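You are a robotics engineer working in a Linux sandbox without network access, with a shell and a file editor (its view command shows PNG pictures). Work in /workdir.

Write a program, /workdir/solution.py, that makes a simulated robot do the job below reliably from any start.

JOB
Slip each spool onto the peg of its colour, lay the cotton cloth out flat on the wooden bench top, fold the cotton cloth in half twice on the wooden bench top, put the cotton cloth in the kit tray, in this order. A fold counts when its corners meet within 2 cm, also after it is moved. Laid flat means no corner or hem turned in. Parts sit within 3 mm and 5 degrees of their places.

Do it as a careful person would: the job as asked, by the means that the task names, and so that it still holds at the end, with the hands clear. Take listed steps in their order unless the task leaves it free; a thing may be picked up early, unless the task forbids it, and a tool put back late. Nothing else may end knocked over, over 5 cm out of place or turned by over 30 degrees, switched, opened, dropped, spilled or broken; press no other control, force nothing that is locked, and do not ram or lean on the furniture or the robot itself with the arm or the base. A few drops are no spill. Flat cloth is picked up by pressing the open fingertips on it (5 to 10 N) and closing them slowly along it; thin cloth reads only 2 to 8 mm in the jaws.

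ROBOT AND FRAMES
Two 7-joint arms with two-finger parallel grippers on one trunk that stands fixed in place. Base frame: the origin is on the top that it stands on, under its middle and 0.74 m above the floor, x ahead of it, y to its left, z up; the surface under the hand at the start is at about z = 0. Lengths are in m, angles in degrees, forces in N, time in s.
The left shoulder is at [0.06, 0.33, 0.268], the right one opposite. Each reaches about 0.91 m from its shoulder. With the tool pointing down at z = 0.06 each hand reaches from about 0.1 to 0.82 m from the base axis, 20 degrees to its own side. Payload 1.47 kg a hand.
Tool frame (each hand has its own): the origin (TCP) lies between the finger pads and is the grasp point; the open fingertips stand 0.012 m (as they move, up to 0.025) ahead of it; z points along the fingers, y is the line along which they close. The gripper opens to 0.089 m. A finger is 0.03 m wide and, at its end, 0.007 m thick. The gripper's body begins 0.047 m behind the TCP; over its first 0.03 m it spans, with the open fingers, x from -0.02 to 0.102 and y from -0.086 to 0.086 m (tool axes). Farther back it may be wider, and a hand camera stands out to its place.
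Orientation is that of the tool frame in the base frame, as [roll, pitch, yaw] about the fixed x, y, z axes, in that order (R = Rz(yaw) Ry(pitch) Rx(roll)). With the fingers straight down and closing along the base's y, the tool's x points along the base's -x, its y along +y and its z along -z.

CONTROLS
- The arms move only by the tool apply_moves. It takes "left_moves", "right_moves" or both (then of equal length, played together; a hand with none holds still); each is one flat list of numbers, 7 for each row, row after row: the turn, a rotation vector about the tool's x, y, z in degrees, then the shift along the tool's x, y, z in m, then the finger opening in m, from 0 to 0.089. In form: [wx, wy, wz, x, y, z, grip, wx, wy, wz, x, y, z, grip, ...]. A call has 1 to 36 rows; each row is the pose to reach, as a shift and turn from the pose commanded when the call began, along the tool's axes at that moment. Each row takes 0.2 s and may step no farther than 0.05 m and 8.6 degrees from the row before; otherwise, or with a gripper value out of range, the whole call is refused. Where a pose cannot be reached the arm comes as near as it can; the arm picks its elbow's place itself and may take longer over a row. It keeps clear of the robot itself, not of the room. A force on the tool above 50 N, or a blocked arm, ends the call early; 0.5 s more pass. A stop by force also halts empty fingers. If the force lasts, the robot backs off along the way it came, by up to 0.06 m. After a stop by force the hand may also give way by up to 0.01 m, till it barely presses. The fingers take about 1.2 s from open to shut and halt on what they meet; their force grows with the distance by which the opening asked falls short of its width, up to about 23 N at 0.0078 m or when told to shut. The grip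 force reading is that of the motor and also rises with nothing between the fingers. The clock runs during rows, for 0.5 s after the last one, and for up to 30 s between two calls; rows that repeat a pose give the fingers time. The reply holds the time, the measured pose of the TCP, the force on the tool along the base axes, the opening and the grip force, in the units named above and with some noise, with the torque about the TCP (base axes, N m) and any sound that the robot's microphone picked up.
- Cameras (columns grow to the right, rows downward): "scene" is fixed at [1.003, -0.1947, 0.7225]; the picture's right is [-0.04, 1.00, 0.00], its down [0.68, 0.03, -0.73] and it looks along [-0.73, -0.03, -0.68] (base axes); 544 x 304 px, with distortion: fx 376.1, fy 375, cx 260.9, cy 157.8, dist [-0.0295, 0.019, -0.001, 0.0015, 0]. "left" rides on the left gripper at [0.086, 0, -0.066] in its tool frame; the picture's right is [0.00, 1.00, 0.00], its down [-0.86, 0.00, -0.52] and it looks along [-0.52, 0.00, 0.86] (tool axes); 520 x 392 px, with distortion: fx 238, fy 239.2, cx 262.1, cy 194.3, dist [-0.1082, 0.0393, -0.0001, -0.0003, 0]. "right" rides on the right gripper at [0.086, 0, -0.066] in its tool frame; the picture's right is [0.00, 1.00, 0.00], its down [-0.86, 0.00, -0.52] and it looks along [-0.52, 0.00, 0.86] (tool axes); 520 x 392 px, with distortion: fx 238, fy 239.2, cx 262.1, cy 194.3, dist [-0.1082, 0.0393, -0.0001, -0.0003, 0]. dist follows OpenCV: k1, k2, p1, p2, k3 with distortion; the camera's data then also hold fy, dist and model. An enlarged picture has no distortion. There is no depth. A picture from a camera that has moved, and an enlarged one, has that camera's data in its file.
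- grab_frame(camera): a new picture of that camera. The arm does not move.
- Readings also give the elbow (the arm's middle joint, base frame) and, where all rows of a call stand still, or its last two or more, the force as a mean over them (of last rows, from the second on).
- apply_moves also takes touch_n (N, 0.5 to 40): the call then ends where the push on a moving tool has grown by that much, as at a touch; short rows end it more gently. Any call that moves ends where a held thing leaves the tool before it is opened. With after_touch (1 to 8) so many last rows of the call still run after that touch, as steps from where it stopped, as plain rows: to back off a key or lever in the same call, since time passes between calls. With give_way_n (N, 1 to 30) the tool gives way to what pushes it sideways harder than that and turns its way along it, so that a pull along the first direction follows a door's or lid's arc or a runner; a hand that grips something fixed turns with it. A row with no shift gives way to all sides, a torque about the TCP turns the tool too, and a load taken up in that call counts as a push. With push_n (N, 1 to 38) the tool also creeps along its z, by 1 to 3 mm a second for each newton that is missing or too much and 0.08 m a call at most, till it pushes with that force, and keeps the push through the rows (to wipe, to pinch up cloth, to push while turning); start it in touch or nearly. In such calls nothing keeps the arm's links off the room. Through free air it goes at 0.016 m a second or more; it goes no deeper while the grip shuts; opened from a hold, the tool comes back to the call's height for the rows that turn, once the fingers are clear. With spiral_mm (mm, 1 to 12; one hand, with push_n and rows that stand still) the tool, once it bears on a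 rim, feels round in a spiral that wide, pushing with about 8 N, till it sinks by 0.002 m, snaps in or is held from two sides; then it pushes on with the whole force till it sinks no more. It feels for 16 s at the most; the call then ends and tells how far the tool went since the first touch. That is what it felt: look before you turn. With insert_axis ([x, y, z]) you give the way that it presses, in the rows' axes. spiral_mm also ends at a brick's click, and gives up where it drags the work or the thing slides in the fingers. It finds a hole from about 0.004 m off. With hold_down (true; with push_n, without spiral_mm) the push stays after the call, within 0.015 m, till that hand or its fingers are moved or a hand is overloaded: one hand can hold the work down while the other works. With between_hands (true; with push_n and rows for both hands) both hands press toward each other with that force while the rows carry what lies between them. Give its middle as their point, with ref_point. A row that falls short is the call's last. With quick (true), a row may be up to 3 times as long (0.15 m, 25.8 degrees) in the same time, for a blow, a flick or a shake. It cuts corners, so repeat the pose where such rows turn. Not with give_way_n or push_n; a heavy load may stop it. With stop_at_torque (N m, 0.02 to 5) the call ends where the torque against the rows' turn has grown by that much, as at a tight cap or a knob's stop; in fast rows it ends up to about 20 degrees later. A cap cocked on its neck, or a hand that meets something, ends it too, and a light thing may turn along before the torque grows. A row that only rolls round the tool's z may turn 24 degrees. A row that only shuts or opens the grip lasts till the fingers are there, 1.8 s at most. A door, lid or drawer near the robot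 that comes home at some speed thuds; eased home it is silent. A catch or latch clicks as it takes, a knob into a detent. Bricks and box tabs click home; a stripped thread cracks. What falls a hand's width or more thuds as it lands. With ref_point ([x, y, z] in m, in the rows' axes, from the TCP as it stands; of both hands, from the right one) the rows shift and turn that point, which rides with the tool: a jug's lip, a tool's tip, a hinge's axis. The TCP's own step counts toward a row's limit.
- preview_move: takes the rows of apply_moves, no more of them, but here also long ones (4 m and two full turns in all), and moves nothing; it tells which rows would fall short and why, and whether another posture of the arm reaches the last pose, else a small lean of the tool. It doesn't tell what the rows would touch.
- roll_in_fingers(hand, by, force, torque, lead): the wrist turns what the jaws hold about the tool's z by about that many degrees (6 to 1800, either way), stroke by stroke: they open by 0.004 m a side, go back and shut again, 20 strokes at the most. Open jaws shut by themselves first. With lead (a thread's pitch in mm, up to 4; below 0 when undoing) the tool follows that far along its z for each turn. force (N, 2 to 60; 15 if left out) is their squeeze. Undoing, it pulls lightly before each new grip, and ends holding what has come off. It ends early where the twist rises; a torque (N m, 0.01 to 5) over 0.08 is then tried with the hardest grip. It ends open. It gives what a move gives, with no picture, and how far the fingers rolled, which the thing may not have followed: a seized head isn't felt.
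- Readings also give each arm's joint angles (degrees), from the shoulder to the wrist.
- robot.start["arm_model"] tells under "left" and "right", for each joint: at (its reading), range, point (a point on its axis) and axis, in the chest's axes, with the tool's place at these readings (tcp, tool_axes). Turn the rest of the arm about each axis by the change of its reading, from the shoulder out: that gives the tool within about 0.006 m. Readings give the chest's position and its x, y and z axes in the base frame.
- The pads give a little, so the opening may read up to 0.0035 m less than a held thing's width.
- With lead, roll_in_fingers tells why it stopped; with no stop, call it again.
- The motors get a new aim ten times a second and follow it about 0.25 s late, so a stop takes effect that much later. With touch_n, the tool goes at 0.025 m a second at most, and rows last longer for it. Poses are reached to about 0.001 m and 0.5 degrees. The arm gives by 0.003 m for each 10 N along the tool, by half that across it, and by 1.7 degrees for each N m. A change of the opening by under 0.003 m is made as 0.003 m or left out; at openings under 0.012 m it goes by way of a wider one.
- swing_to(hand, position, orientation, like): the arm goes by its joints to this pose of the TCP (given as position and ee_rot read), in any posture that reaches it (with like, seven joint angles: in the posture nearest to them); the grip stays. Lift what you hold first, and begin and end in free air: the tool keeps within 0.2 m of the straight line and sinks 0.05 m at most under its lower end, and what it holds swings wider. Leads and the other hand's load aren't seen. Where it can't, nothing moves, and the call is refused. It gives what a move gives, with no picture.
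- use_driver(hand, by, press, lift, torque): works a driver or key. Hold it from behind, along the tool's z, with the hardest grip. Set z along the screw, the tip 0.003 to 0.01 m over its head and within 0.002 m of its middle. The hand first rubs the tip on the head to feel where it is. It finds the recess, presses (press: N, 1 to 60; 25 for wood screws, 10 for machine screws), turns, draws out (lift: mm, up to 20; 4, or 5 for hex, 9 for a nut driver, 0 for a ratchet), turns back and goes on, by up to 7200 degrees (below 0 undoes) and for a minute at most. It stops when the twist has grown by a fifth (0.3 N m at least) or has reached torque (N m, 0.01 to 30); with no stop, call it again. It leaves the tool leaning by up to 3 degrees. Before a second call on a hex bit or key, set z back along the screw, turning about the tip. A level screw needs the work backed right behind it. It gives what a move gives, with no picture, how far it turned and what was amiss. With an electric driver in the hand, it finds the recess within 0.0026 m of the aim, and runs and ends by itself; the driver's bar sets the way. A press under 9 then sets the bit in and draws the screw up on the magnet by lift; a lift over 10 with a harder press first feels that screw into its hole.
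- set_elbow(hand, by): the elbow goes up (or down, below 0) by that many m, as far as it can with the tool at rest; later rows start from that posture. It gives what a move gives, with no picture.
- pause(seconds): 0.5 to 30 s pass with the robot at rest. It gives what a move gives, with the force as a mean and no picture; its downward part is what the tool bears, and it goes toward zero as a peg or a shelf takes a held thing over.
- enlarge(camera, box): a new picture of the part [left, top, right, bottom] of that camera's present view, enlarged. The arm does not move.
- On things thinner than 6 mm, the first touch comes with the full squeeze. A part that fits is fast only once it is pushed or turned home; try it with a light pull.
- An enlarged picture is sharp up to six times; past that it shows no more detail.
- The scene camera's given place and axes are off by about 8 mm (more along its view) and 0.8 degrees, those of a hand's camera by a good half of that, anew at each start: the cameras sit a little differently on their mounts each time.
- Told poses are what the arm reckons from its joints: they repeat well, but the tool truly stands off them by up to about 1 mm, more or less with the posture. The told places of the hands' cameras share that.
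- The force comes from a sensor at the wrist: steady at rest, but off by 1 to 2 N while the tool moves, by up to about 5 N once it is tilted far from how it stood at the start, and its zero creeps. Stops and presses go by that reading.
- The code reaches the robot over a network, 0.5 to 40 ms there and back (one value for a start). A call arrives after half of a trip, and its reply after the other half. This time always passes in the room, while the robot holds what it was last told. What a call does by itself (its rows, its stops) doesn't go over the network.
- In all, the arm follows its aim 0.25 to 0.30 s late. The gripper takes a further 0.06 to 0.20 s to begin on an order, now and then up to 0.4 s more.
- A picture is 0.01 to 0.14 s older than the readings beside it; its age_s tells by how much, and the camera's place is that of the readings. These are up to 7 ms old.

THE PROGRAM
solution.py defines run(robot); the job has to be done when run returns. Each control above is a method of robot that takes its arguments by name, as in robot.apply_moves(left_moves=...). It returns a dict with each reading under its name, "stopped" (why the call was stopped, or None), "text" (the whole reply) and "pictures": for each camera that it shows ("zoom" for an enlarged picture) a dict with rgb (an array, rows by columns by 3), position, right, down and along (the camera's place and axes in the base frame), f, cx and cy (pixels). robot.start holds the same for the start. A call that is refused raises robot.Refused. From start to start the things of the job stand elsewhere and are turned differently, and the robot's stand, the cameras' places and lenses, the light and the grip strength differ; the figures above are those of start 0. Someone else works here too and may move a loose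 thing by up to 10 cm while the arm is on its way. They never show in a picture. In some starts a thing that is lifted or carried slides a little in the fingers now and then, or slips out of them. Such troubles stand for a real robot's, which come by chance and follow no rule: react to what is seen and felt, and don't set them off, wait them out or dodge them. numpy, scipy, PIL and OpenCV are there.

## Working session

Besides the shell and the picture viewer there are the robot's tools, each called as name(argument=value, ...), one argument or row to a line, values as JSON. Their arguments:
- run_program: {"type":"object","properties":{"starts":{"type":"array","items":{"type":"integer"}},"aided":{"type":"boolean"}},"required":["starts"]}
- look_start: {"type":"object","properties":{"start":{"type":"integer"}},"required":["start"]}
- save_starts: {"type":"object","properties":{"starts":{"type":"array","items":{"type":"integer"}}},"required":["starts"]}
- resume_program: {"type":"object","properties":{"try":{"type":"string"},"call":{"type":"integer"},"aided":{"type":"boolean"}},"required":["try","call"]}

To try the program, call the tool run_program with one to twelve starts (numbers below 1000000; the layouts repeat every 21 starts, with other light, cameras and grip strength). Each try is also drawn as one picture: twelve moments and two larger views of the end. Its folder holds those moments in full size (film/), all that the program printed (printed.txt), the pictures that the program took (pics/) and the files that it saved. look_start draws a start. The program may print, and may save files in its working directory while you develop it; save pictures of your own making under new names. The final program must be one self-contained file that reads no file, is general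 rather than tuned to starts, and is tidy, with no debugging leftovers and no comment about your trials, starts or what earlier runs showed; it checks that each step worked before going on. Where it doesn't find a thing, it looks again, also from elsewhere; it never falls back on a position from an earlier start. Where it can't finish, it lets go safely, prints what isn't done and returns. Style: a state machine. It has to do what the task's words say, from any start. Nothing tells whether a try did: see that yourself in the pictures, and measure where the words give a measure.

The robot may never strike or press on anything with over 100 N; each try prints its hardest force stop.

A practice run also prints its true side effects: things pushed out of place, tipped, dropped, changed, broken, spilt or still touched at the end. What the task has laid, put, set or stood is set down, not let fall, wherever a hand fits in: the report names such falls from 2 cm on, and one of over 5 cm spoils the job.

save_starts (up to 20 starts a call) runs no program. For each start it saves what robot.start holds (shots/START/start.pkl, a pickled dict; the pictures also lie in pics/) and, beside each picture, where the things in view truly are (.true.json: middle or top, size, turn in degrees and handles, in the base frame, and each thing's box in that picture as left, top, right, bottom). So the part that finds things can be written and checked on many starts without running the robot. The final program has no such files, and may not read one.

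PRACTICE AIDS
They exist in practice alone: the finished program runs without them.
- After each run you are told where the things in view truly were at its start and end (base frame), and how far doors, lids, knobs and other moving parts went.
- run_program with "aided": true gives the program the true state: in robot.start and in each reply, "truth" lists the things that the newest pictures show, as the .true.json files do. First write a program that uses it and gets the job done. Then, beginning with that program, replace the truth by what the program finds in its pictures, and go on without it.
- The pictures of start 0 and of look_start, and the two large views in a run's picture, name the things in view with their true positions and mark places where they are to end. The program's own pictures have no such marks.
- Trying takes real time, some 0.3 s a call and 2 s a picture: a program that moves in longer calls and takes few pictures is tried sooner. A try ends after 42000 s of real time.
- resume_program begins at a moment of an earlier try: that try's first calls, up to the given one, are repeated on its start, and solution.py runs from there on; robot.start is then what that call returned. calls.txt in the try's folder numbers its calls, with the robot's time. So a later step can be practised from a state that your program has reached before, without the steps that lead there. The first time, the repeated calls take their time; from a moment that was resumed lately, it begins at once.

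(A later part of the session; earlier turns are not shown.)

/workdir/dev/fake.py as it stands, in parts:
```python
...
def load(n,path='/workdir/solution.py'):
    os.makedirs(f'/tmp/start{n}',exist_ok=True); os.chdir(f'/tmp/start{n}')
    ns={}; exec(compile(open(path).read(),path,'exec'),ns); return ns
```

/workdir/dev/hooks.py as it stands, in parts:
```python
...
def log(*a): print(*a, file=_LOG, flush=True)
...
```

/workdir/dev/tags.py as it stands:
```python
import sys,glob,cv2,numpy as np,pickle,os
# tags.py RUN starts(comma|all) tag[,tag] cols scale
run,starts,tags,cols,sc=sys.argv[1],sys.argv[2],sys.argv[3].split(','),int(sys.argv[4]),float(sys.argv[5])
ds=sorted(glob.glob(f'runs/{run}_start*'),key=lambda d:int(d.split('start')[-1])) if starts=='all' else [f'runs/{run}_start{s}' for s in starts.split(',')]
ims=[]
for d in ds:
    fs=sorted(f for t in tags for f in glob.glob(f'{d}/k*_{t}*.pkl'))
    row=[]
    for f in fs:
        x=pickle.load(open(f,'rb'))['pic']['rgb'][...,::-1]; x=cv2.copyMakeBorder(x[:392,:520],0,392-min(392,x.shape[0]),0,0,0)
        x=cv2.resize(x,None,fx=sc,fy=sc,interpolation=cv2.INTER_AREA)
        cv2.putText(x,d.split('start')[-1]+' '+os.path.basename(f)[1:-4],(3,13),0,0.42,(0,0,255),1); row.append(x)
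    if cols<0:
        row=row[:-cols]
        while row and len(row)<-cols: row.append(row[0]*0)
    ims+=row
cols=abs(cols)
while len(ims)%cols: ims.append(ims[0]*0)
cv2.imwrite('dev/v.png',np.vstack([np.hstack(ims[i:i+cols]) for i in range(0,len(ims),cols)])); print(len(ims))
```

```bash
cd /workdir; cat > dev/hang1.py <<'EOF'
import sys,glob,numpy as np
for run in sys.argv[1:]:
  for d in sorted(glob.glob(f'runs/{run}_start*'),key=lambda d:int(d.split('start')[-1])):
    L=open(d+'/log.txt').read().split('\n')
    T=[(l.split()[1],np.array([[float(x) for x in p.split(',')] for p in l.split()[4:8]]).astype(int)[[1,2,3,0]]) for l in L if l.startswith('TRUE ') and len(l.split())>8]
    hs=[c for t,c in T if t=='hanging']; fl=[c for t,c in T if t=='flat']; f1=[c for t,c in T if t=='fold1']
    if not hs or not f1: continue
    j=lambda v:','.join('%4d'%x for x in v)
    c=fl[0][:,:2]; n=np.linalg.norm
    print(run,'%3s'%d.split('start')[-1],'flat x',j(c[:,0]),'y',j(c[:,1]),'z',j(fl[0][:,2]),'| hang x',j(hs[0][:,0]-hs[0][:,0].mean()),'y',j(hs[0][:,1]),'z',j(hs[0][:,2]),'| f1 x',j(f1[0][:,0]),'y',j(f1[0][:,1]),'z',j(f1[0][:,2]))
EOF
python3 dev/hang1.py 025 023 2>&1 | cut -c1-260; sed -n 1,60p runs/025_start251/log.txt | cut -c1-200
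```

```text
025  20 flat x  283, 632, 623, 267 y -230,-233, 121, 116 z   10,   1,   1,   1 | hang x  -12,  10,  12, -10 y -234,-252, 104, 108 z   13,   8,   8,  12 | f1 x  372, 368, 369, 370 y -237,-249, 105, 113 z   11,   5,   1,   1
025  41 flat x  291, 638, 616, 265 y -241,-220, 118, 104 z   10,  -1,   1,   1 | hang x  -10,  14,  11, -16 y -243,-253,  97,  98 z   14,  15,   9,  12 | f1 x  373, 374, 369, 369 y -245,-250,  99, 104 z   11,   4,   1,   2
025  62 flat x  292, 639, 626, 271 y -238,-223, 121, 108 z   10,  -4,   1,   1 | hang x  -11,   8,  14, -12 y -244,-253,  99,  99 z   14,  12,   7,  11 | f1 x  372, 373, 367, 368 y -245,-253, 100, 104 z   13,   6,   1,   1
025  83 flat x  295, 642, 627, 271 y -235,-217, 118, 112 z   10,  -6,   1,   1 | hang x   -7,   8,  14, -15 y -243,-256,  96,  98 z   13,  10,   8,  12 | f1 x  373, 370, 370, 370 y -246,-256,  98, 104 z   13,   6,   1,   2
025 104 flat x  286, 631, 624, 269 y -241,-229, 110, 105 z   10,   1,   1,   1 | hang x  -11,  14,   7, -11 y -243,-253,  95, 100 z   16,  16,   8,  12 | f1 x  373, 372, 368, 370 y -244,-250,  99, 106 z   14,   6,   1,   1
025 125 flat x  208, 559, 555, 199 y -245,-238, 108, 108 z    7,   2,   1,   1 | hang x   -3,   4,   4,  -6 y -251,-253,  97, 102 z   13,  15,   9,  10 | f1 x  370, 372, 370, 370 y -247,-249, 101, 107 z    8,   5,   1,   2
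025 146 flat x  209, 562, 552, 195 y -248,-235, 111, 105 z    6,   2,   1,   1 | hang x   -3,   5,   3,  -5 y -250,-253,  98, 103 z   11,  14,   7,   8 | f1 x  370, 375, 368, 369 y -247,-250, 100, 107 z    9,   6,   1,   1
025 167 flat x  291, 638, 630, 276 y -227,-233, 122, 119 z   10,   1,   1,   1 | hang x  -12,   7,  14,  -9 y -237,-253, 102, 107 z   14,   9,   9,  10 | f1 x  373, 370, 371, 370 y -236,-250, 105, 114 z   11,   4,   1,   2
025 188 flat x  288, 635, 628, 272 y -235,-240, 117, 111 z   10,   1,   1,   1 | hang x   -8,  10,   8, -10 y -235,-251, 105, 110 z   12,  10,   9,  11 | f1 x  373, 370, 369, 370 y -237,-249, 107, 114 z   11,   5,   1,   1
025 209 flat x  302, 644, 627, 272 y -241,-221, 121, 106 z   10, -12,   1,   1 | hang x  -13,   7,  14,  -8 y -248,-252,  97,  94 z   28,  11,   7,  10 | f1 x  385, 369, 369, 370 y -252,-253,  98,  98 z   12,   4,   1,   2
025 230 flat x  287, 638, 622, 270 y -239,-236, 120, 107 z   10,   1,   1,   1 | hang x  -14,  13,  12, -11 y -238,-253, 105, 106 z   13,  11,   8,  10 | f1 x  372, 371, 369, 369 y -241,-252, 106, 110 z   12,   2,   1,   2
025 251 flat x  284, 629, 626, 271 y -239,-233, 103, 106 z   10,   1,   1,   1 | hang x  -10,  11,  10, -12 y -244,-254,  93, 101 z   14,  15,   7,   9 | f1 x  373, 373, 369, 370 y -243,-250,  96, 107 z   13,   7,   1,   1
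023  20 flat x  295, 640, 627, 271 y -243,-226, 113, 103 z   10,  -3,   1,   1 | hang x  -15,  11,  15, -12 y -245,-256,  94,  97 z   15,  15,   8,  11 | f1 x  373, 374, 368, 369 y -247,-255,  95, 102 z   13,   5,   1,   1
023  41 flat x  292, 637, 623, 268 y -238,-221, 119, 108 z   10,  -2,   1,   1 | hang x  -15,  11,  13, -10 y -246,-257,  93,  97 z   17,  17,   9,  12 | f1 x  373, 374, 369, 370 y -246,-253,  97, 104 z   12,   6,   1,   1
023  62 flat x  288, 634, 629, 274 y -229,-236, 121, 117 z   10,   1,   1,   1 | hang x  -10,  10,   8,  -8 y -247,-264,  92,  98 z   14,  12,   7,   9 | f1 x  372, 369, 369, 369 y -245,-260,  96, 104 z   11,   4,   1,   2
023  83 flat x  288, 639, 624, 270 y -238,-236, 121, 108 z   10,   1,   1,   1 | hang x  -13,  12,  10,  -9 y -245,-261,  97,  98 z   15,  11,   8,  11 | f1 x  375, 371, 370, 370 y -247,-258, 100, 102 z   12,   2,   1,   2
023 104 flat x  293, 640, 623, 269 y -236,-216, 122, 110 z   10,  -3,   1,   1 | hang x  -10,  13,   9, -13 y -247,-256,  94,  96 z   15,  16,   8,  12 | f1 x  372, 372, 369, 369 y -246,-252,  98, 103 z   12,   4,   1,   1
023 125 flat x  286, 631, 620, 264 y -238,-222, 117, 108 z   10,   1,   1,   1 | hang x  -13,  14,   9,  -9 y -246,-256,  91,  97 z   15,  14,   8,  11 | f1 x  373, 373, 369, 371 y -247,-253,  93, 103 z   13,   7,   1,   1
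023 146 flat x  288, 638, 625, 270 y -239,-237, 120, 108 z   10,   1,   1,   1 | hang x  -13,   9,  10,  -7 y -246,-261,  95,  97 z   15,  13,   8,  11 | f1 x  374, 371, 368, 368 y -247,-258,  99, 103 z   12,   3,   1,   1
023 167 flat x  286, 634, 627, 271 y -232,-236, 120, 114 z   10,   1,   1,   1 | hang x  -12,  14,   8, -10 y -247,-265,  92,  96 z   16,  14,   7,  10 | f1 x  374, 372, 368, 369 y -248,-262,  94, 102 z   11,   5,   1,   1
023 188 flat x  291, 640, 626, 271 y -230,-231, 123, 115 z   10,   1,   1,   1 | hang x  -10,  11,   9, -11 y -247,-266,  89,  95 z   14,  12,   9,  11 | f1 x  371, 368, 369, 369 y -247,-261,  93, 103 z   11,   4,   1,   1
023 209 flat x  286, 631, 621, 266 y -243,-229, 109, 103 z   10,   1,   1,   1 | hang x   -6,  16,   2, -13 y -249,-259,  88,  94 z   16,  16,   7,  10 | f1 x  372, 373, 367, 368 y -248,-256,  92, 102 z   13,   7,   1,   1
023 230 flat x  283, 632, 625, 269 y -230,-237, 120, 115 z   10,   1,   1,   1 | hang x   -7,   5,  11,  -9 y -245,-263,  94,  97 z   14,  11,   9,  12 | f1 x  373, 370, 370, 370 y -247,-261,  96, 102 z   10,   4,   1,   2
023 251 flat x  216, 568, 517, 167 y -287,-240, 105,  64 z    7,   1,   1,   1 | hang x   -2,   1,   3,  -2 y -243,-249, 102, 111 z   12,  13,  12,  10 | f1 x  370, 370, 371, 371 y -241,-246, 105, 113 z    8,   3,   1,   2
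  [1] t=3.9 l p=[0.3998, 0.3003, 0.3001] o=[-180, 0, 0] F=[0.0, 0.2, -0.2] w=0.0888 gf=0.2 j=[5, -27, 0, 131, 0, 76, 5]  
  [2] t=7.5 r p=[0.3997, -0.3004, 0.2994] o=[180, 0, 0] F=[-0.2, 0.3, 0.0] w=0.0888 gf=0.0 j=[5, -27, 0, 131, 0, 76, 5]  
  [3] t=8.6 l p=[0.4001, 0.2998, 0.1998] o=[-180, 0, 0] F=[0.3, 0.0, -0.3] w=0.0888 gf=0.1 j=[5, -23, 0, 144, 0, 59, 5]  
  [4] t=9.8 l p=[0.3988, 0.3002, 0.3002] o=[180, 0, 0] F=[-0.2, 0.1, -0.1] w=0.0601 gf=0.0 j=[5, -27, 0, 131, 0, 76, 5]  
  [5] t=14.1 r p=[0.3703, -0.3564, 0.0315] o=[58, 0, 0] F=[0.0, -0.4, 0.3] w=0.0492 gf=0.0 j=[-23, -4, 19, 161, 4, 23, 114]  
  [6] t=20.6 r p=[0.3708, -0.3565, 0.0259] o=[58, 0, 0] F=[-2.1, 1.3, 9.2] w=0.0023 gf=5.3 j=[-23, -3, 19, 161, 3, 22, 114] push_n=7 
  [7] t=21.6 r p=[0.3693, -0.3563, 0.0372] o=[58, 0, 0] F=[-0.1, -0.1, -0.2] w=0.0023 gf=4.9 j=[-23, -6, 19, 161, 5, 25, 113]  
PINCH r 0.05 7 w0 [0.0023] [5.3] w [0.0023] [4.9]
  [8] t=22.3 r p=[0.3794, -0.3619, 0.0475] o=[58, 0, 0] F=[0.0, 0.1, 0.0] w=0.0023 gf=5.3 j=[-23, -6, 18, 159, 5, 27, 112]  
  [9] t=25.2 l p=[0.3512, 0.0006, 0.2198] o=[120, 0, 0] F=[0.3, 0.0, -0.2] w=0.0601 gf=0.1 j=[27, -5, 21, 124, 2, 61, -13]  
  [10] t=29.2 l p=[0.2531, -0.2078, 0.0309] o=[-168, 0, 0] F=[0.0, 0.2, -0.2] w=0.0502 gf=0.1 j=[54, 36, 19, 103, -16, 44, 93]  
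  [11] t=35.7 l p=[0.253, -0.2104, 0.0261] o=[-168, 0, 0] F=[0.0, -1.1, 6.5] w=0.0023 gf=9.8 j=[54, 37, 18, 103, -17, 43, 93] push_n=7 
  [12] t=36.6 l p=[0.2534, -0.2076, 0.0348] o=[-168, 0, 0] F=[0.1, 0.2, -0.2] w=0.0023 gf=9.9 j=[54, 36, 19, 103, -16, 44, 93]  
PINCH l 0.05 7 w0 [0.0023] [9.8] w [0.0023] [9.9]
  [13] t=40.4 l p=[0.3989, 0.0665, 0.3752] o=[90, 0, 0] F=[0.4, 0.2, 0.0] w=0.0023 gf=10.0 j=[24, -9, 12, 103, 2, 86, -54]  
  [13] t=40.4 r p=[0.3992, -0.2038, 0.3753] o=[90, 0, 0] F=[0.1, -0.1, 0.2] w=0.0023 gf=5.0 j=[-8, -24, 22, 114, 9, 88, 102]  
  [14] t=43.8 l p=[0.3985, 0.1281, 0.374] o=[90, 0, 0] F=[0.2, -1.3, 0.0] w=0.0023 gf=9.8 j=[22, -16, 7, 109, 2, 86, -61] touch_n=1.2 STOP row 2 (left hand): the force on the tool changed by as much a
span 0.3319
TRUE taut call 14 368,129,49 387,-195,51 406,-219,333 403,139,332 0.06 0.367
  [15] t=50.8 l p=[0.5407, 0.0949, 0.0289] o=[90, 22, 0] F=[0.6, -0.5, 3.2] w=0.0023 gf=10.2 j=[24, 24, 0, 127, -49, 12, -19]  
  [15] t=50.8 r p=[0.5409, -0.2348, 0.0282] o=[90, 22, 0] F=[1.0, -0.5, 2.5] w=0.0023 gf=5.3 j=[-1, 20, 6, 136, -60, 4, 154]  
TRUE down call 15 262,110,1 269,-237,10 564,-246,1 567,105,1 0.84 0.026
  [16] t=54.1 l p=[0.4216, 0.0952, 0.1994] o=[90, 0, 0] F=[0.3, 0.0, 0.1] w=0.0205 gf=0.1 j=[6, -6, 27, 128, 3, 57, -59]  
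  [16] t=54.1 r p=[0.4207, -0.2345, 0.1999] o=[90, 0, 0] F=[-0.1, -0.3, 0.2] w=0.0205 gf=0.0 j=[-21, -20, 34, 139, 13, 59, 94]  
  [17] t=56.1 l p=[0.4213, 0.0949, 0.1999] o=[90, 0, 0] F=[0.0, 0.1, -0.1] w=0.0205 gf=0.0 j=[24, -6, 9, 128, 1, 57, -58]  
  [18] t=58.4 r p=[0.4215, -0.235, 0.2] o=[90, 0, 0] F=[0.5, 0.1, -0.1] w=0.0205 gf=0.0 j=[16, -17, -1, 139, -1, 58, 105]  
smooth {'left': [0.02, 0.03], 'right': [0.026, -0.004]}
  [19] t=62.2 l p=[0.5908, 0.0787, 0.0311] o=[-180, 0, 0] F=[0.1, 0.2, -0.1] w=0.0063 gf=0.2 j=[27, 37, -2, 99, 2, 44, 24]  
  [19] t=62.2 r p=[0.5916, -0.218, 0.0309] o=[180, 0, 0] F=[0.2, -0.1, 0.0] w=0.0069 gf=0.0 j=[11, 30, 1, 111, 0, 39, 12]  
  [20] t=64.6 l p=[0.6113, 0.1064, 0.0262] o=[180, 0, 0] F=[-0.7, -2.1, 2.9] w=0.0063 gf=0.0 j=[24, 39, -2, 97, 2, 44, 21] push_n=4 
  [20] t=64.6 r p=[0.6179, -0.2191, 0.0263] o=[180, 0, 0] F=[-1.3, 2.3, 4.7] w=0.0069 gf=0.1 j=[10, 34, 1, 104, 0, 41, 11] push_n=4 
  [21] t=67.5 l p=[0.4203, 0.1082, 0.1974] o=[-180, 0, 0] F=[0.2, 0.0, 0.2] w=0.0063 gf=0.2 j=[30, -7, 2, 130, 0, 57, 32]  
  [21] t=67.5 r p=[0.4204, -0.2208, 0.1979] o=[180, 0, 0] F=[0.3, -0.1, 0.2] w=0.0069 gf=0.1 j=[13, -16, 4, 138, 1, 58, 16]  
TRUE laid1s call 21 271,106,1 284,-239,10 629,-233,1 626,103,1 0.96 0.017
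TRUE flat call 21 271,106,1 284,-239,10 629,-233,1 626,103,1 0.96 0.017
  [22] t=71.2 l p=[0.448, 0.0883, 0.031] o=[-89, 0, 0] F=[0.3, 0.1, 0.0] w=0.0449 gf=0.0 j=[30, 18, 2, 131, -1, 31, 123]  
  [22] t=71.2 r p=[0.4518, -0.2158, 0.0311] o=[-89, 0, 0] F=[0.1, -0.2, 0.2] w=0.0455 gf=0.0 j=[18, 10, -2, 142, 0, 27, -74]  
  [23] t=77.8 l p=[0.45, 0.087, 0.026] o=[-89, 0, 0] F=[-0.5, -0.3, 7.2] w=0.002 gf=27.3 j=[30, 18, 2, 131, -1, 30, 123] push_n=7 
  [23] t=77.8 r p=[0.4534, -0.2155, 0.0261] o=[-89, 0, 0] F=[-0.6, 0.3, 7.8] w=0.0023 gf=5.3 j=[18, 12, -2, 142, 1, 26, -75] push_n=7 
  [24] t=78.7 l p=[0.448, 0.0887, 0.0364] o=[-90, 0, 0] F=[0.3, -0.2, -0.1] w=0.002 gf=27.0 j=[30, 17, 2, 132, -1, 32, 123]  
  [24] t=78.7 r p=[0.4513, -0.2163, 0.0362] o=[-89, 0, 0] F=[0.4, -0.3, -0.1] w=0.0023 gf=5.4 j=[18, 10, -2, 142, 0, 28, -75]  
PINCH lr 0.045 7 w0 [0.002, 0.0023] [27.3, 5.3] w [0.002, 0.0023] [27.0, 5.4]
  [25] t=82.9 l p=[0.3027, 0.0793, 0.1933] o=[-90, 0, 0] F=[0.4, -0.3, -0.1] w=0.002 gf=26.9 j=[35, -21, 11, 144, 4, 58, 132]  
  [25] t=82.9 r p=[0.3032, -0.2204, 0.1952] o=[-90, -11, -5] F=[0.2, 0.0, 0.2] w=0.0023 gf=5.5 j=[21, -28, 3, 147, 1, 73, -67]  
TRUE hanging call 25 286,101,9 288,-244,14 310,-254,15 309,93,7 0.1 0.189
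  [26] t=87.4 l p=[0.5383, 0.0796, 0.0291] o=[-90, -20, 0] F=[0.6, 0.1, -0.9] w=0.002 gf=26.8 j=[23, 42, 2, 90, 8, 67, 110]  
  [26] t=87.4 r p=[0.5368, -0.2201, 0.0281] o=[-90, -20, 0] F=[0.1, 0.1, 0.1] w=0.0023 gf=5.6 j=[14, 34, -2, 102, 6, 63, -82]  
  [27] t=90.6 l p=[0.5733, 0.0804, 0.12] o=[-90, 0, 0] F=[0.4, 0.0, 0.0] w=0.0201 gf=0.0 j=[27, 26, -2, 101, 2, 53, 115]  
  [27] t=90.6 r p=[0.5728, -0.2207, 0.1187] o=[-90, 0, 0] F=[0.2, 0.1, 0.2] w=0.0205 gf=0.2 j=[15, 18, -3, 113, 2, 49, -79]  
TRUE fold1 call 27 370,107,1 373,-243,13 373,-250,7 369,96,1 0.51 0.013
SPREAD fold1 11
VAR 0.058 two -0.003
  [28] t=92.7 l p=[0.461, 0.0893, 0.1999] o=[-90, 0, 0] F=[0.3, 0.1, -0.1] w=0.0584 gf=0.0 j=[32, 1, 0, 120, 0, 59, 121]  
  [28] t=92.7 r p=[0.4602, -0.2492, 0.2002] o=[-90, 0, 0] F=[0.2, -0.2, 0.4] w=0.0581 gf=0.0 j=[15, -10, -3, 132, -1, 58, -78]  
  [29] t=94.9 r p=[0.4201, -0.2, 0.2192] o=[-8, 0, 0] F=[0.4, 0.0, -0.2] w=0.0581 gf=0.1 j=[22, -16, -2, 135, -1, 61, -152]  
PH 0.622755687206319 [ 0.52925 -0.073  ] [ 0.39125 -0.0745 ]
  [30] t=99.2 l p=[0.5318, -0.0739, 0.0309] o=[-179, -9, 0] F=[0.3, 0.1, -0.6] w=0.0584 gf=0.2 j=[30, 49, 12, 78, -4, 61, 42]  
  [30] t=99.2 r p=[0.3877, -0.0743, 0.0305] o=[1, 9, 0] F=[0.4, -0.2, 0.2] w=0.0581 gf=0.2 j=[27, 10, 10, 145, -22, 19, -123]  
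SKIM p [0.0, 0.0, 0.0, 0.0] [0.0, 0.0, 0.0, 0.0] [(0.0584, 0.2), (0.0581, 0.2)]
  [33] t=102.2 l p=[0.5336, -0.0734, 0.0278] o=[-179, -8, 0] F=[0.2, 0.4, 0.4] w=0.029 gf=0.4 j=[30, 49, 12, 79, -4, 60, 42] push_n=7 STOP row 7 (left hand): the held thing left the tool; the commande
```

```bash
cd /workdir; for s in 20 41 62 83 104 125 146 167 188 209 230 251; do d=runs/025_start$s; echo "$s $(grep -E '^VAR' $d/log.txt) $(grep -E '^SKIM [ab]' $d/log.txt | cut -c5- | tr '\n' ';')"; done; python3 dev/tags.py 025 41,62,104,125,167,188,230,251 pr,ar,br -3 0.55
```

```text
20 VAR 0.046 full 0  a [-18.0, 23.0, 5.0, -9.0] [3.0, -2.0, 7.0, 7.0] [(0.0041, 6.9), (0.0024, 6.3)];
41 VAR 0.052 full 0  a [-20.0, 24.0, 23.0, -17.0] [7.0, -5.0, -6.0, 7.0] [(0.0027, 27.9), (0.0024, 27.4)];
62 VAR 0.058 full 0  a [-49.0, 25.0, 25.0, -17.0] [-12.0, -11.0, -12.0, 8.0] [(0.0027, 28.1), (0.0024, 7.8)];
83 VAR 0.046 two 0  a [-12.0, 14.0, 11.0, -9.0] [4.0, -9.0, -8.0, 4.0] [(0.0184, 2.9), (0.0179, 1.0)]; b [-20.0, 22.0, 11.0, -15.0] [6.0, -10.0, -7.0, 7.0] [(0.0048, 3.5), (0.0021, 27.1)];
104 VAR 0.052 two 0  a [-9.0, 17.0, 12.0, -5.0] [6.0, -1.0, 1.0, 8.0] [(0.0231, 0.9), (0.0241, 1.1)]; b [-17.0, 21.0, 12.0, -11.0] [2.0, 2.0, 7.0, 5.0] [(0.0038, 5.5), (0.0024, 6.5)];
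125 VAR 0.058 two 0  a [-13.0, 16.0, 17.0, -12.0] [2.0, -3.0, -2.0, 2.0] [(0.0304, 0.7), (0.0296, 1.2)]; b [-37.0, 25.0, 18.0, -24.0] [-9.0, -8.0, -4.0, -1.0] [(0.0056, 4.4), (0.004, 6.3)];
146 VAR 0.046 full -0.003  a [-18.0, 21.0, 11.0, -7.0] [4.0, 0.0, 6.0, 11.0] [(0.004, 4.1), (0.004, 5.2)];
167 VAR 0.052 full -0.003  a [-21.0, 29.0, 26.0, -17.0] [3.0, -10.0, -8.0, 4.0] [(0.0055, 3.7), (0.0041, 8.2)];
188 VAR 0.058 full -0.003  a [-24.0, 29.0, 26.0, -17.0] [-4.0, 5.0, 5.0, -2.0] [(0.0, 18.4), (0.0136, 21.0)];
209 VAR 0.046 two -0.003  a [-11.0, 14.0, 11.0, -8.0] [3.0, -14.0, -12.0, 7.0] [(0.0175, 1.0), (0.0185, 1.2)]; b [-20.0, 23.0, 15.0, -10.0] [3.0, -26.0, -21.0, 13.0] [(0.0, 22.7), (0.002, 27.5)];
230 VAR 0.052 two -0.003  a [-13.0, 16.0, 16.0, -12.0] [2.0, -4.0, -5.0, 1.0] [(0.023, 1.3), (0.024, 1.2)]; b [-21.0, 18.0, 18.0, -20.0] [1.0, 0.0, -4.0, 1.0] [(0.0019, 5.5), (0.0048, 5.6)];
251 VAR 0.058 two -0.003  a [-18.0, 23.0, 22.0, -16.0] [0.0, -20.0, -21.0, 0.0] [(0.029, 0.4), (0.0221, 2.2)]; b [-26.0, 29.0, 29.0, -19.0] [-7.0, -26.0, -27.0, -2.0] [(0.0, 20.4), (0.0033, 27.0)];
24
```

View /workdir/dev/v.png

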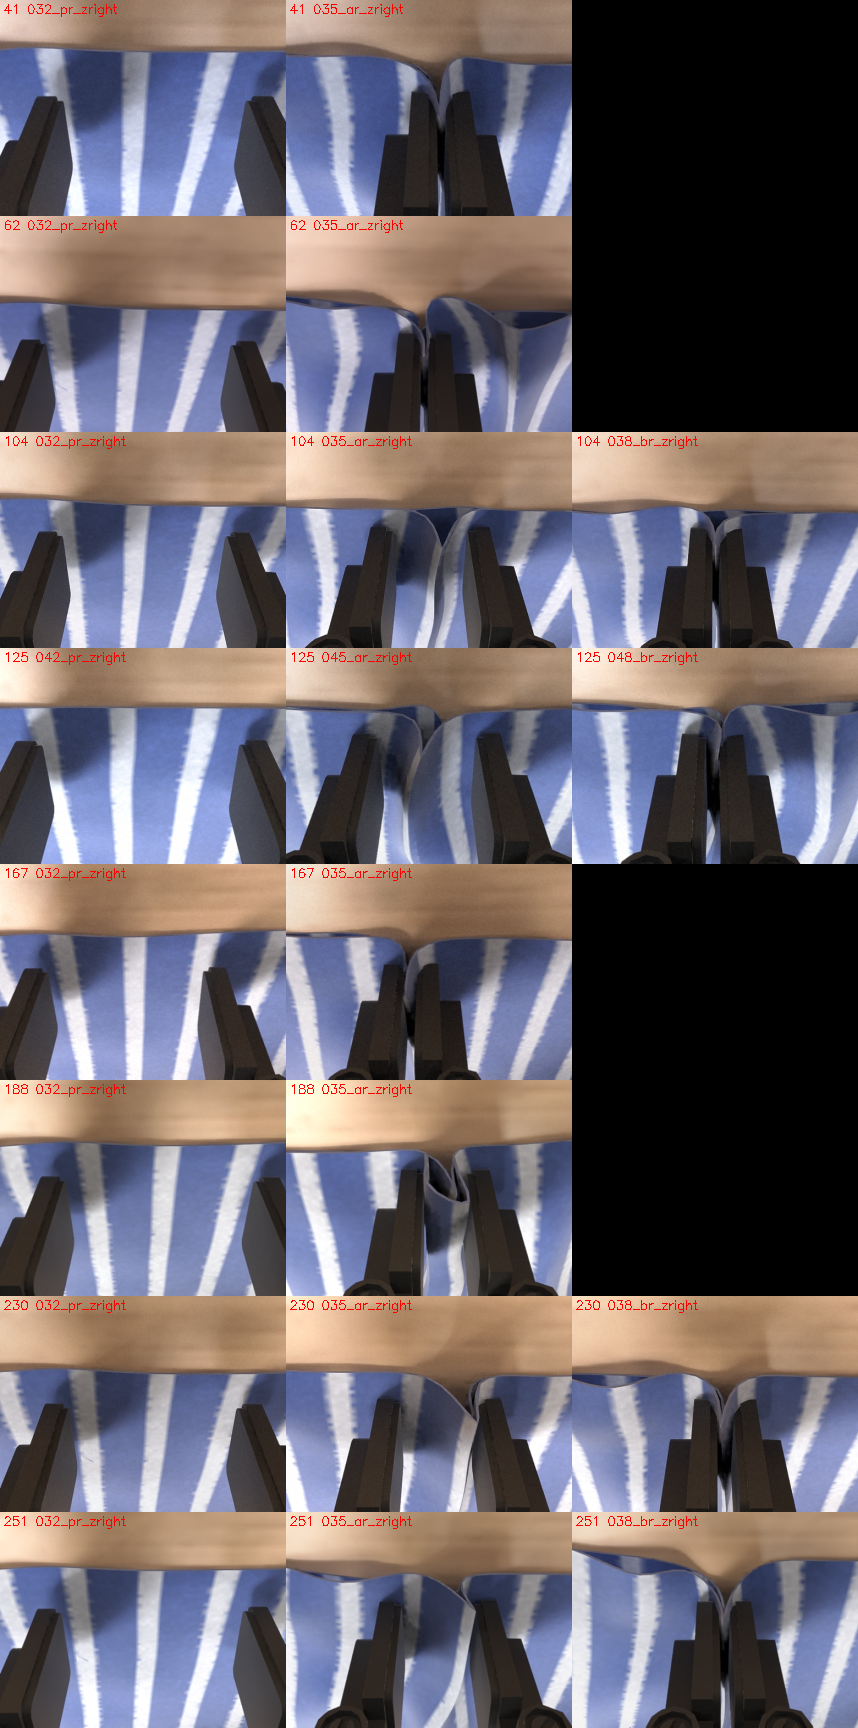

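```bash
cd /workdir; ls runs/025_start251/film; sed -n 60,90p runs/025_start251/log.txt | cut -c1-190; cat dev/dry.py dev/fake.py
```

```text
00_0s.png
01_14s.png
02_21s.png
03_36s.png
04_51s.png
05_56s.png
06_68s.png
07_78s.png
08_91s.png
09_105s.png
10_114s.png
11_124s.png
  [33] t=102.2 l p=[0.5336, -0.0734, 0.0278] o=[-179, -8, 0] F=[0.2, 0.4, 0.4] w=0.029 gf=0.4 j=[30, 49, 12, 79, -4, 60, 42] push_n=7 STOP row 7 (left hand): the held thing left the tool; th
  [33] t=102.2 r p=[0.3916, -0.074, 0.0287] o=[0, 9, 0] F=[0.3, -0.9, 5.0] w=0.0221 gf=2.2 j=[28, 11, 10, 145, -24, 19, -122] push_n=7 STOP row 7 (left hand): the held thing left the tool; t
SKIM a [-18.0, 23.0, 22.0, -16.0] [0.0, -20.0, -21.0, 0.0] [(0.029, 0.4), (0.0221, 2.2)]
  [36] t=104.4 l p=[0.5336, -0.0732, 0.0307] o=[-179, -8, 0] F=[0.3, 0.0, -0.7] w=0.0 gf=20.4 j=[30, 49, 12, 79, -4, 60, 42]  
  [36] t=104.4 r p=[0.3916, -0.0735, 0.0305] o=[0, 9, -1] F=[-0.1, -0.7, 3.2] w=0.0033 gf=27.0 j=[28, 11, 10, 145, -23, 20, -122]  
SKIM b [-26.0, 29.0, 29.0, -19.0] [-7.0, -26.0, -27.0, -2.0] [(0.0, 20.4), (0.0033, 27.0)]
  [39] t=105.4 l p=[0.5335, -0.0732, 0.0345] o=[-179, -8, 0] F=[0.4, 0.1, -0.8] w=0.0 gf=20.2 j=[30, 48, 12, 79, -4, 60, 42]  
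  [39] t=105.4 r p=[0.391, -0.0737, 0.0337] o=[0, 9, -1] F=[0.4, 0.1, 0.4] w=0.0033 gf=26.8 j=[28, 10, 10, 145, -23, 20, -122]  
PINCH1 0 0 w 0.0 20.2
PINCH1 0 0 w 0.0033 26.8
  [40] t=110.0 l p=[0.4885, -0.2345, 0.1972] o=[180, -1, -9] F=[0.8, -0.2, 0.4] w=0.0 gf=19.5 j=[44, 50, 14, 52, -4, 73, 53]  
  [40] t=110.0 r p=[0.3517, -0.2357, 0.1968] o=[0, -2, -4] F=[0.4, 0.1, 0.1] w=0.0033 gf=26.6 j=[22, -28, -2, 148, -4, 64, -158]  
TRUE hanging call 40 286,-238,23 292,-267,31 285,-260,24 296,-250,20 0.11 0.191
  [41] t=113.8 l p=[0.4874, 0.0178, 0.0299] o=[-180, -9, -20] F=[0.8, -0.2, -0.3] w=0.0 gf=20.1 j=[10, 30, 21, 117, 21, 35, 12]  
  [41] t=113.8 r p=[0.3525, 0.0185, 0.0333] o=[0, 9, -20] F=[0.5, -1.3, 5.4] w=0.004 gf=27.0 j=[37, 26, 22, 119, -34, 55, -98]  
SPREAD down2 18
TRUE down2 call 41 295,-129,1 284,-122,9 284,-129,7 297,-132,1 0.24 0.024
  [42] t=118.2 l p=[0.4941, 0.0309, 0.1207] o=[-180, -12, 0] F=[0.5, 0.2, -0.7] w=0.0281 gf=0.0 j=[20, 25, 14, 101, 1, 64, 33]  
  [42] t=118.2 r p=[0.3458, 0.032, 0.1177] o=[0, 12, 0] F=[0.4, 0.1, 0.2] w=0.0277 gf=0.2 j=[28, 4, 26, 134, -20, 37, -110]  
  [43] t=120.2 l p=[0.495, 0.1299, 0.2005] o=[-180, 0, 0] F=[0.4, -0.1, 0.0] w=0.0281 gf=0.1 j=[14, 4, 11, 117, -1, 59, 26]  
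  [44] t=122.1 r p=[0.3993, -0.2409, 0.2001] o=[0, 0, 0] F=[0.2, 0.0, 0.2] w=0.0277 gf=0.1 j=[16, -21, -1, 143, 0, 58, -165]  
  [45] t=124.3 l p=[0.4196, -0.0082, 0.3002] o=[180, 12, 0] F=[0.0, -0.3, 0.6] w=0.0597 gf=0.1 j=[24, -4, 22, 112, -8, 64, 49]  
SPREAD fold2 19
TRUE fold2 call 46 294,-128,1 282,-121,10 282,-127,7 296,-130,1 0.25 0.022
real 1456.590410232544
import sys,time; sys.path.insert(0,'/workdir/dev')
from fake import *
n=int(sys.argv[1]); ns=load(n); f=Fake(n%21 if n>39 else n,ns); t=time.time(); ns['run'](f); print('cpu',time.time()-t); print(open('log.txt').read()[-int(sys.argv[2]) if len(sys.argv)>2 else -3000:])
# kinematic stand-in for the robot, to catch planning errors offline
import pickle,numpy as np,json,glob,os,sys
from scipy.spatial.transform import Rotation
class Fake:
    class Refused(Exception): pass
    def __init__(s,n,ns):
        s.start=pickle.load(open(f'/workdir/shots/{n}/start.pkl','rb')); s.ns=ns
        s.start['truth']=json.load(open(f'/workdir/shots/{n}/pics/000_scene.true.json'))['things']
        s.r=dict(s.start); s.r['pictures']={}
        s.arm={h:ns['Arm'](h,s.start['arm_model'][h],np.array(s.start['chest position'])) for h in ('left','right')}
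    def _set(s,h,p,R,q):
        s.r[h+'_position']=list(p); s.r[h+'_ee_rot']=list(Rotation.from_matrix(R).as_euler('xyz',degrees=True)); s.r[h+'_joint angles']=list(q)
    def swing_to(s,hand,position,orientation,like):
        s._set(hand,position,Rotation.from_euler('xyz',orientation,degrees=True).as_matrix(),like); s.r['time_s']+=3.5; return dict(s.r)
    def apply_moves(s,left_moves=None,right_moves=None,**o):
        for h,m in (('left',left_moves),('right',right_moves)):
            if m is None: continue
            m=np.array(m).reshape(-1,7); p0=np.array(s.r[h+'_position']); R0=Rotation.from_euler('xyz',s.r[h+'_ee_rot'],degrees=True).as_matrix(); q=np.array(s.r[h+'_joint angles'])
            pp,Rp=p0,R0
            for row in m:
                p=p0+R0@row[3:6]; R=R0@Rotation.from_rotvec(row[:3],degrees=True).as_matrix()
                assert np.linalg.norm(p-pp)<=0.05 and s.ns['turn_between'](R,Rp)<=8.6,('row too long',np.linalg.norm(p-pp),s.ns['turn_between'](R,Rp))
                q2=s.arm[h].inverse(q,p,R,30); q=q if q2 is None else q2; pp,Rp=p,R
            s._set(h,p,R,q); s.r[h+'_width']=max(m[-1,6],0.002); s.r[h+'_gripper_force']=22 if m[-1,6]==0 else 0
        s.r['time_s']=round(s.r['time_s']+0.5+0.2*(len(left_moves or right_moves)//7),1); return dict(s.r)
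    def set_elbow(s,hand,by):
        p=np.array(s.r[hand+'_position']); R=Rotation.from_euler('xyz',s.r[hand+'_ee_rot'],degrees=True).as_matrix(); q=np.array(s.r[hand+'_joint angles'])
        for _ in range(60):
            q2=q.copy(); q2[2]*=0.8; q2=s.arm[hand].inverse(q2,p,R,30); q=q if q2 is None else q2
        s._set(hand,p,R,q); s.r['time_s']+=2; return dict(s.r)
    def pause(s,seconds): return dict(s.r)
    def grab_frame(s,camera): return dict(stopped=None,pictures={camera:s.start['pictures'][camera]})
    def enlarge(s,camera,box): return dict(stopped=None,pictures={'zoom':s.start['pictures'][camera]})
def load(n,path='/workdir/solution.py'):
    os.makedirs(f'/tmp/start{n}',exist_ok=True); os.chdir(f'/tmp/start{n}')
    ns={}; exec(compile(open(path).read(),path,'exec'),ns); return ns
```

View /workdir/runs/025_start251/film.png

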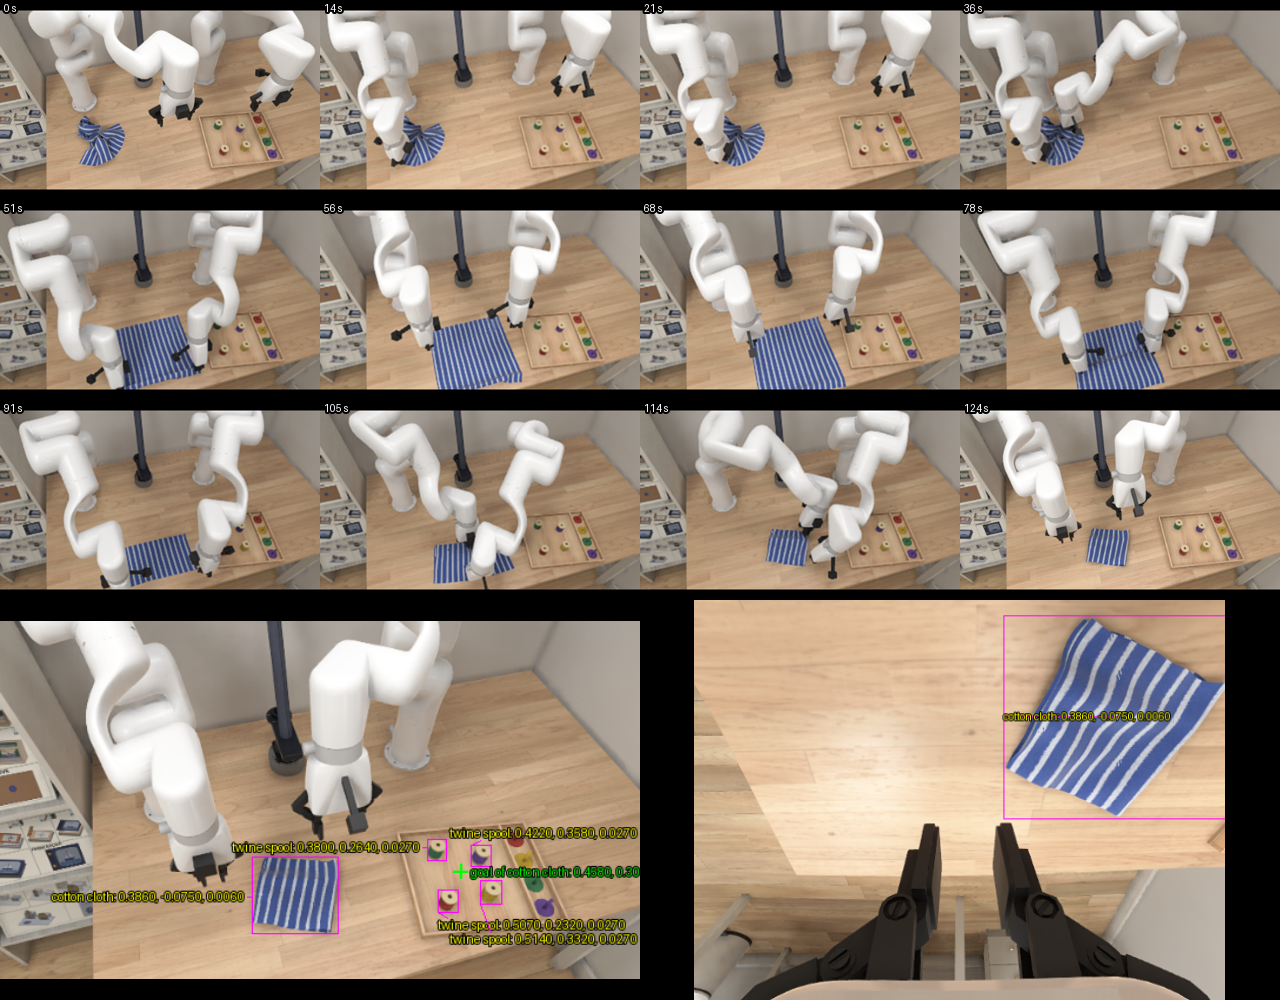

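```bash
cd /workdir; sed -n '/sp=/,$p' dev/e17.py | tail -50 | cut -c1-330
```

```text
        sp=9; op2,mid2,sh=((.066,0,.003),(.066,0,0),(.058,0,0),(.075,.035,0),(.066,.026,0),(.085,.045,0))[V//2]; ln=(-20,-38)[V%2]; ins=0.020; F=7; log('VAR',op2,mid2,sh,ln)
        c=tcorners()[:,:2]; order=np.argsort(-c@d); e=unit(c[order[:2]].mean(0)-c[order[2:]].mean(0)); n=-perp(e); hem=c.mean(0)-e*sh; ph=bearing(n); fl={'left':0,'right':0}
        g.go({h:dict(p=[0.46,-0.08+SIDE[h]*0.17,0.2],lean=(0,0),grip=op2,ease=True) for h in HANDS})
        for h in HANDS: g.level(h)
        P=np.array([0.42,-0.20,0.22,ph-8,0,0,op2]); g.swing('right',P,g.posture('right',P))
        qc=hem+n*(0.175-ins); qh=hem+n*ins; m0=(qc+qh)/2; w=dist(qc,qh); c0=tcorners()
        def peek(tag,hs=('right',)):
            for h in hs: zoom(g,h,[172,160,352,300],tag+h[0])
            dd=(tcorners()-c0)[:,:2]; log('SKIM',tag,(dd@e*1000).round().tolist(),(dd@n*1000).round().tolist(),[(g.width(h),g.squeeze(h)) for h in HANDS])
        g.go(chain(duo(m0,ph,w+0.03,0.10,splay=sp+3,flip=fl),duo(m0,ph,w,0.024,key='tip',splay=sp,flip=fl),duo(m0,ph,w,0.007,key='tip',splay=sp,flip=fl)))
        g.move({h:[dict(rows=6),dict(grip=mid2)] for h in HANDS},push_n=F); peek('a',HANDS)
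        if mid2:
            zs={h:0.0015-fingertips(np.r_[g.pose(h)[:6],0.0])[2]+0.0015 for h in HANDS}
            g.move({h:[dict(z=zs[h]+0.001,rows=2),dict(grip=0.0)] for h in HANDS}); peek('b')
        g.move({h:dict(by=[0,0,0.006],grip=0.0,rows=2) for h in HANDS})
        for _ in range(2):
            bad=[h for h in HANDS if g.width(h)>0.009]
            if not bad: break
            peek('j'); g.move({h:[dict(grip=0.028),dict(by=[0,0,-0.003],rows=2)] for h in bad}); peek('o'); g.move({h:[dict(rows=1),dict(grip=0.0)] for h in bad}); peek('r'); g.move({h:dict(by=[0,0,0.003],grip=0.0,rows=2) for h in bad})
        for h in HANDS: log('PINCH1',0,0,'w',g.width(h),g.squeeze(h))
        t=towards(90); centre=np.array([0.42,-0.03]); hang=0.148
        lay2(g,m0,ph,centre+t*(0.0875-0.01),0,t,w-0.001,hang,ln,zf=0.031,splay=sp,slope=slope,flip=fl); spread('down2'); peek('d')
        expect(g,[[*(centre-towards(0)*0.0875-t*0.0875),0]]*4); h='left'; held=g.pose(h); up=-tool_axes(*held[3:6])[:,2]
        g.move({h:[dict(grip=0.028),dict(by=-tool_axes(*g.pose(h)[3:6])[:,2]*0.04,rows=3),dict(z=0.12,lean=-SIDE[h]*towards(0)*12)] for h in HANDS}); peek('u')
        g.go({'left':dict(by=[0,0.1,0.08],lean=(0,0),ease=True)}); g.go({'right':dict(p=[0.40,-0.2,0.25],lean=(0,0))})
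        g.go({h:dict(p=[0.42,centre[1]+0.05,0.30],yaw=180,lean=(12,0),ease=True,grip=0.06)}); zoom(g,h,[110,10,410,236],'fold2'); spread('fold2')
        opr=0.04; g.go({h:[dict(p=held[:3]+up*0.07,yaw=held[3],lean=held[4:6],grip=opr),dict(p=held[:3]+up*0.03)]}); peek('g',['left'])
        zt=max(held[2],0.002-fingertips(np.r_[held[:6],opr])[2]); g.go({h:dict(p=[*held[:2],zt],step=0.015)})
        g.move({h:[dict(rows=1),dict(grip=0.0,z=held[2]-0.001,rows=4),dict(rows=2)]}); peek('h',['left'])
        g.move({h:dict(by=[0,0,0.015],grip=0.0,rows=2)}); log('PINCH1',0,0,'w',g.width(h),g.squeeze(h)); spread('lifted')
        zc=0.072; y=held[3]; dg=towards(45)
        here=g.position(h)[:2]; goal=np.array([0.458,0.30])+towards(52)*0.095; turn=lambda a:dict(yaw=y+a-45,lean=-25*towards(a+20))
        g.go({h:[dict(p=[*(here+dg*0.01),zc],step=0.02),dict(p=[*(here+towards(75)*0.05),zc],**turn(65),step=0.025),dict(p=[0.45,0.20,zc],**turn(80),step=0.025),dict(p=[*(goal-towards(50)*0.11),zc],**turn(55),step=0.025)]}); spread('mid')
        g.go({h:[dict(p=[*(goal-towards(40)*0.04),0.065],**turn(38),step=0.02),dict(tip=[*goal,0.012],step=0.015)]}); spread('down3')
        g.move({h:[dict(grip=0.03,rows=2),dict(by=[0,0,0.03],rows=2),dict(z=0.14,lean=(0,0))]})
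        g.go({h:dict(p=[0.42,0.29,0.36],yaw=180,lean=(10,0),ease=True,grip=0.06)}); zoom(g,h,[110,10,410,236],'fold3'); spread('carried')
    except Trouble as e:
        import traceback; log('TROUBLE',e,traceback.format_exc().split('\n')[1])
    log('real',time.time()-Dev.t0)
```

```bash
cd /workdir; cat > dev/notch.py <<'EOF'
import glob,pickle,numpy as np,sys
def notch(rgb):
    x=rgb.astype(float); wood=(x[...,0]>1.12*x[...,2])&(x[...,0]>50)
    blue=(x[...,2]>1.15*x[...,0])&(x[...,2]>25)
    stop=blue|(x.max(2)<45)
    H,W=wood.shape; first=np.where(stop.any(0),stop.argmax(0),H)
    depth=np.array([wood[:first[i],i].nonzero()[0].max(initial=0) for i in range(W)])
    mid=depth[int(W*.38):int(W*.68)]; side=np.median(np.r_[depth[int(W*.15):int(W*.35)],depth[int(W*.7):int(W*.9)]])
    return int(np.sort(mid)[-3]-side)
for d in sorted(glob.glob(f'runs/{sys.argv[1]}_start*'),key=lambda d:int(d.split('start')[-1])):
    print(d,[(f.split('_')[-2],notch(pickle.load(open(f,'rb'))['pic']['rgb'])) for f in sorted(glob.glob(d+'/k*r_zright.pkl'))])
EOF
python3 dev/notch.py 025
```

```text
runs/025_start20 [('pr', 4), ('ar', 5)]
runs/025_start41 [('pr', 1), ('ar', 42)]
runs/025_start62 [('pr', 1), ('ar', 36)]
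runs/025_start83 [('pr', 4), ('ar', 3), ('br', 3)]
runs/025_start104 [('pr', 2), ('ar', 2), ('br', -1)]
runs/025_start125 [('pr', 0), ('ar', 23), ('br', 26)]
runs/025_start146 [('pr', 1), ('ar', 5)]
runs/025_start167 [('pr', 6), ('ar', 48)]
runs/025_start188 [('pr', 4), ('ar', 42)]
runs/025_start209 [('pr', 3), ('ar', 24), ('br', 1)]
runs/025_start230 [('pr', 2), ('ar', 58), ('br', 53)]
runs/025_start251 [('pr', 2), ('ar', 31), ('br', 68)]
```

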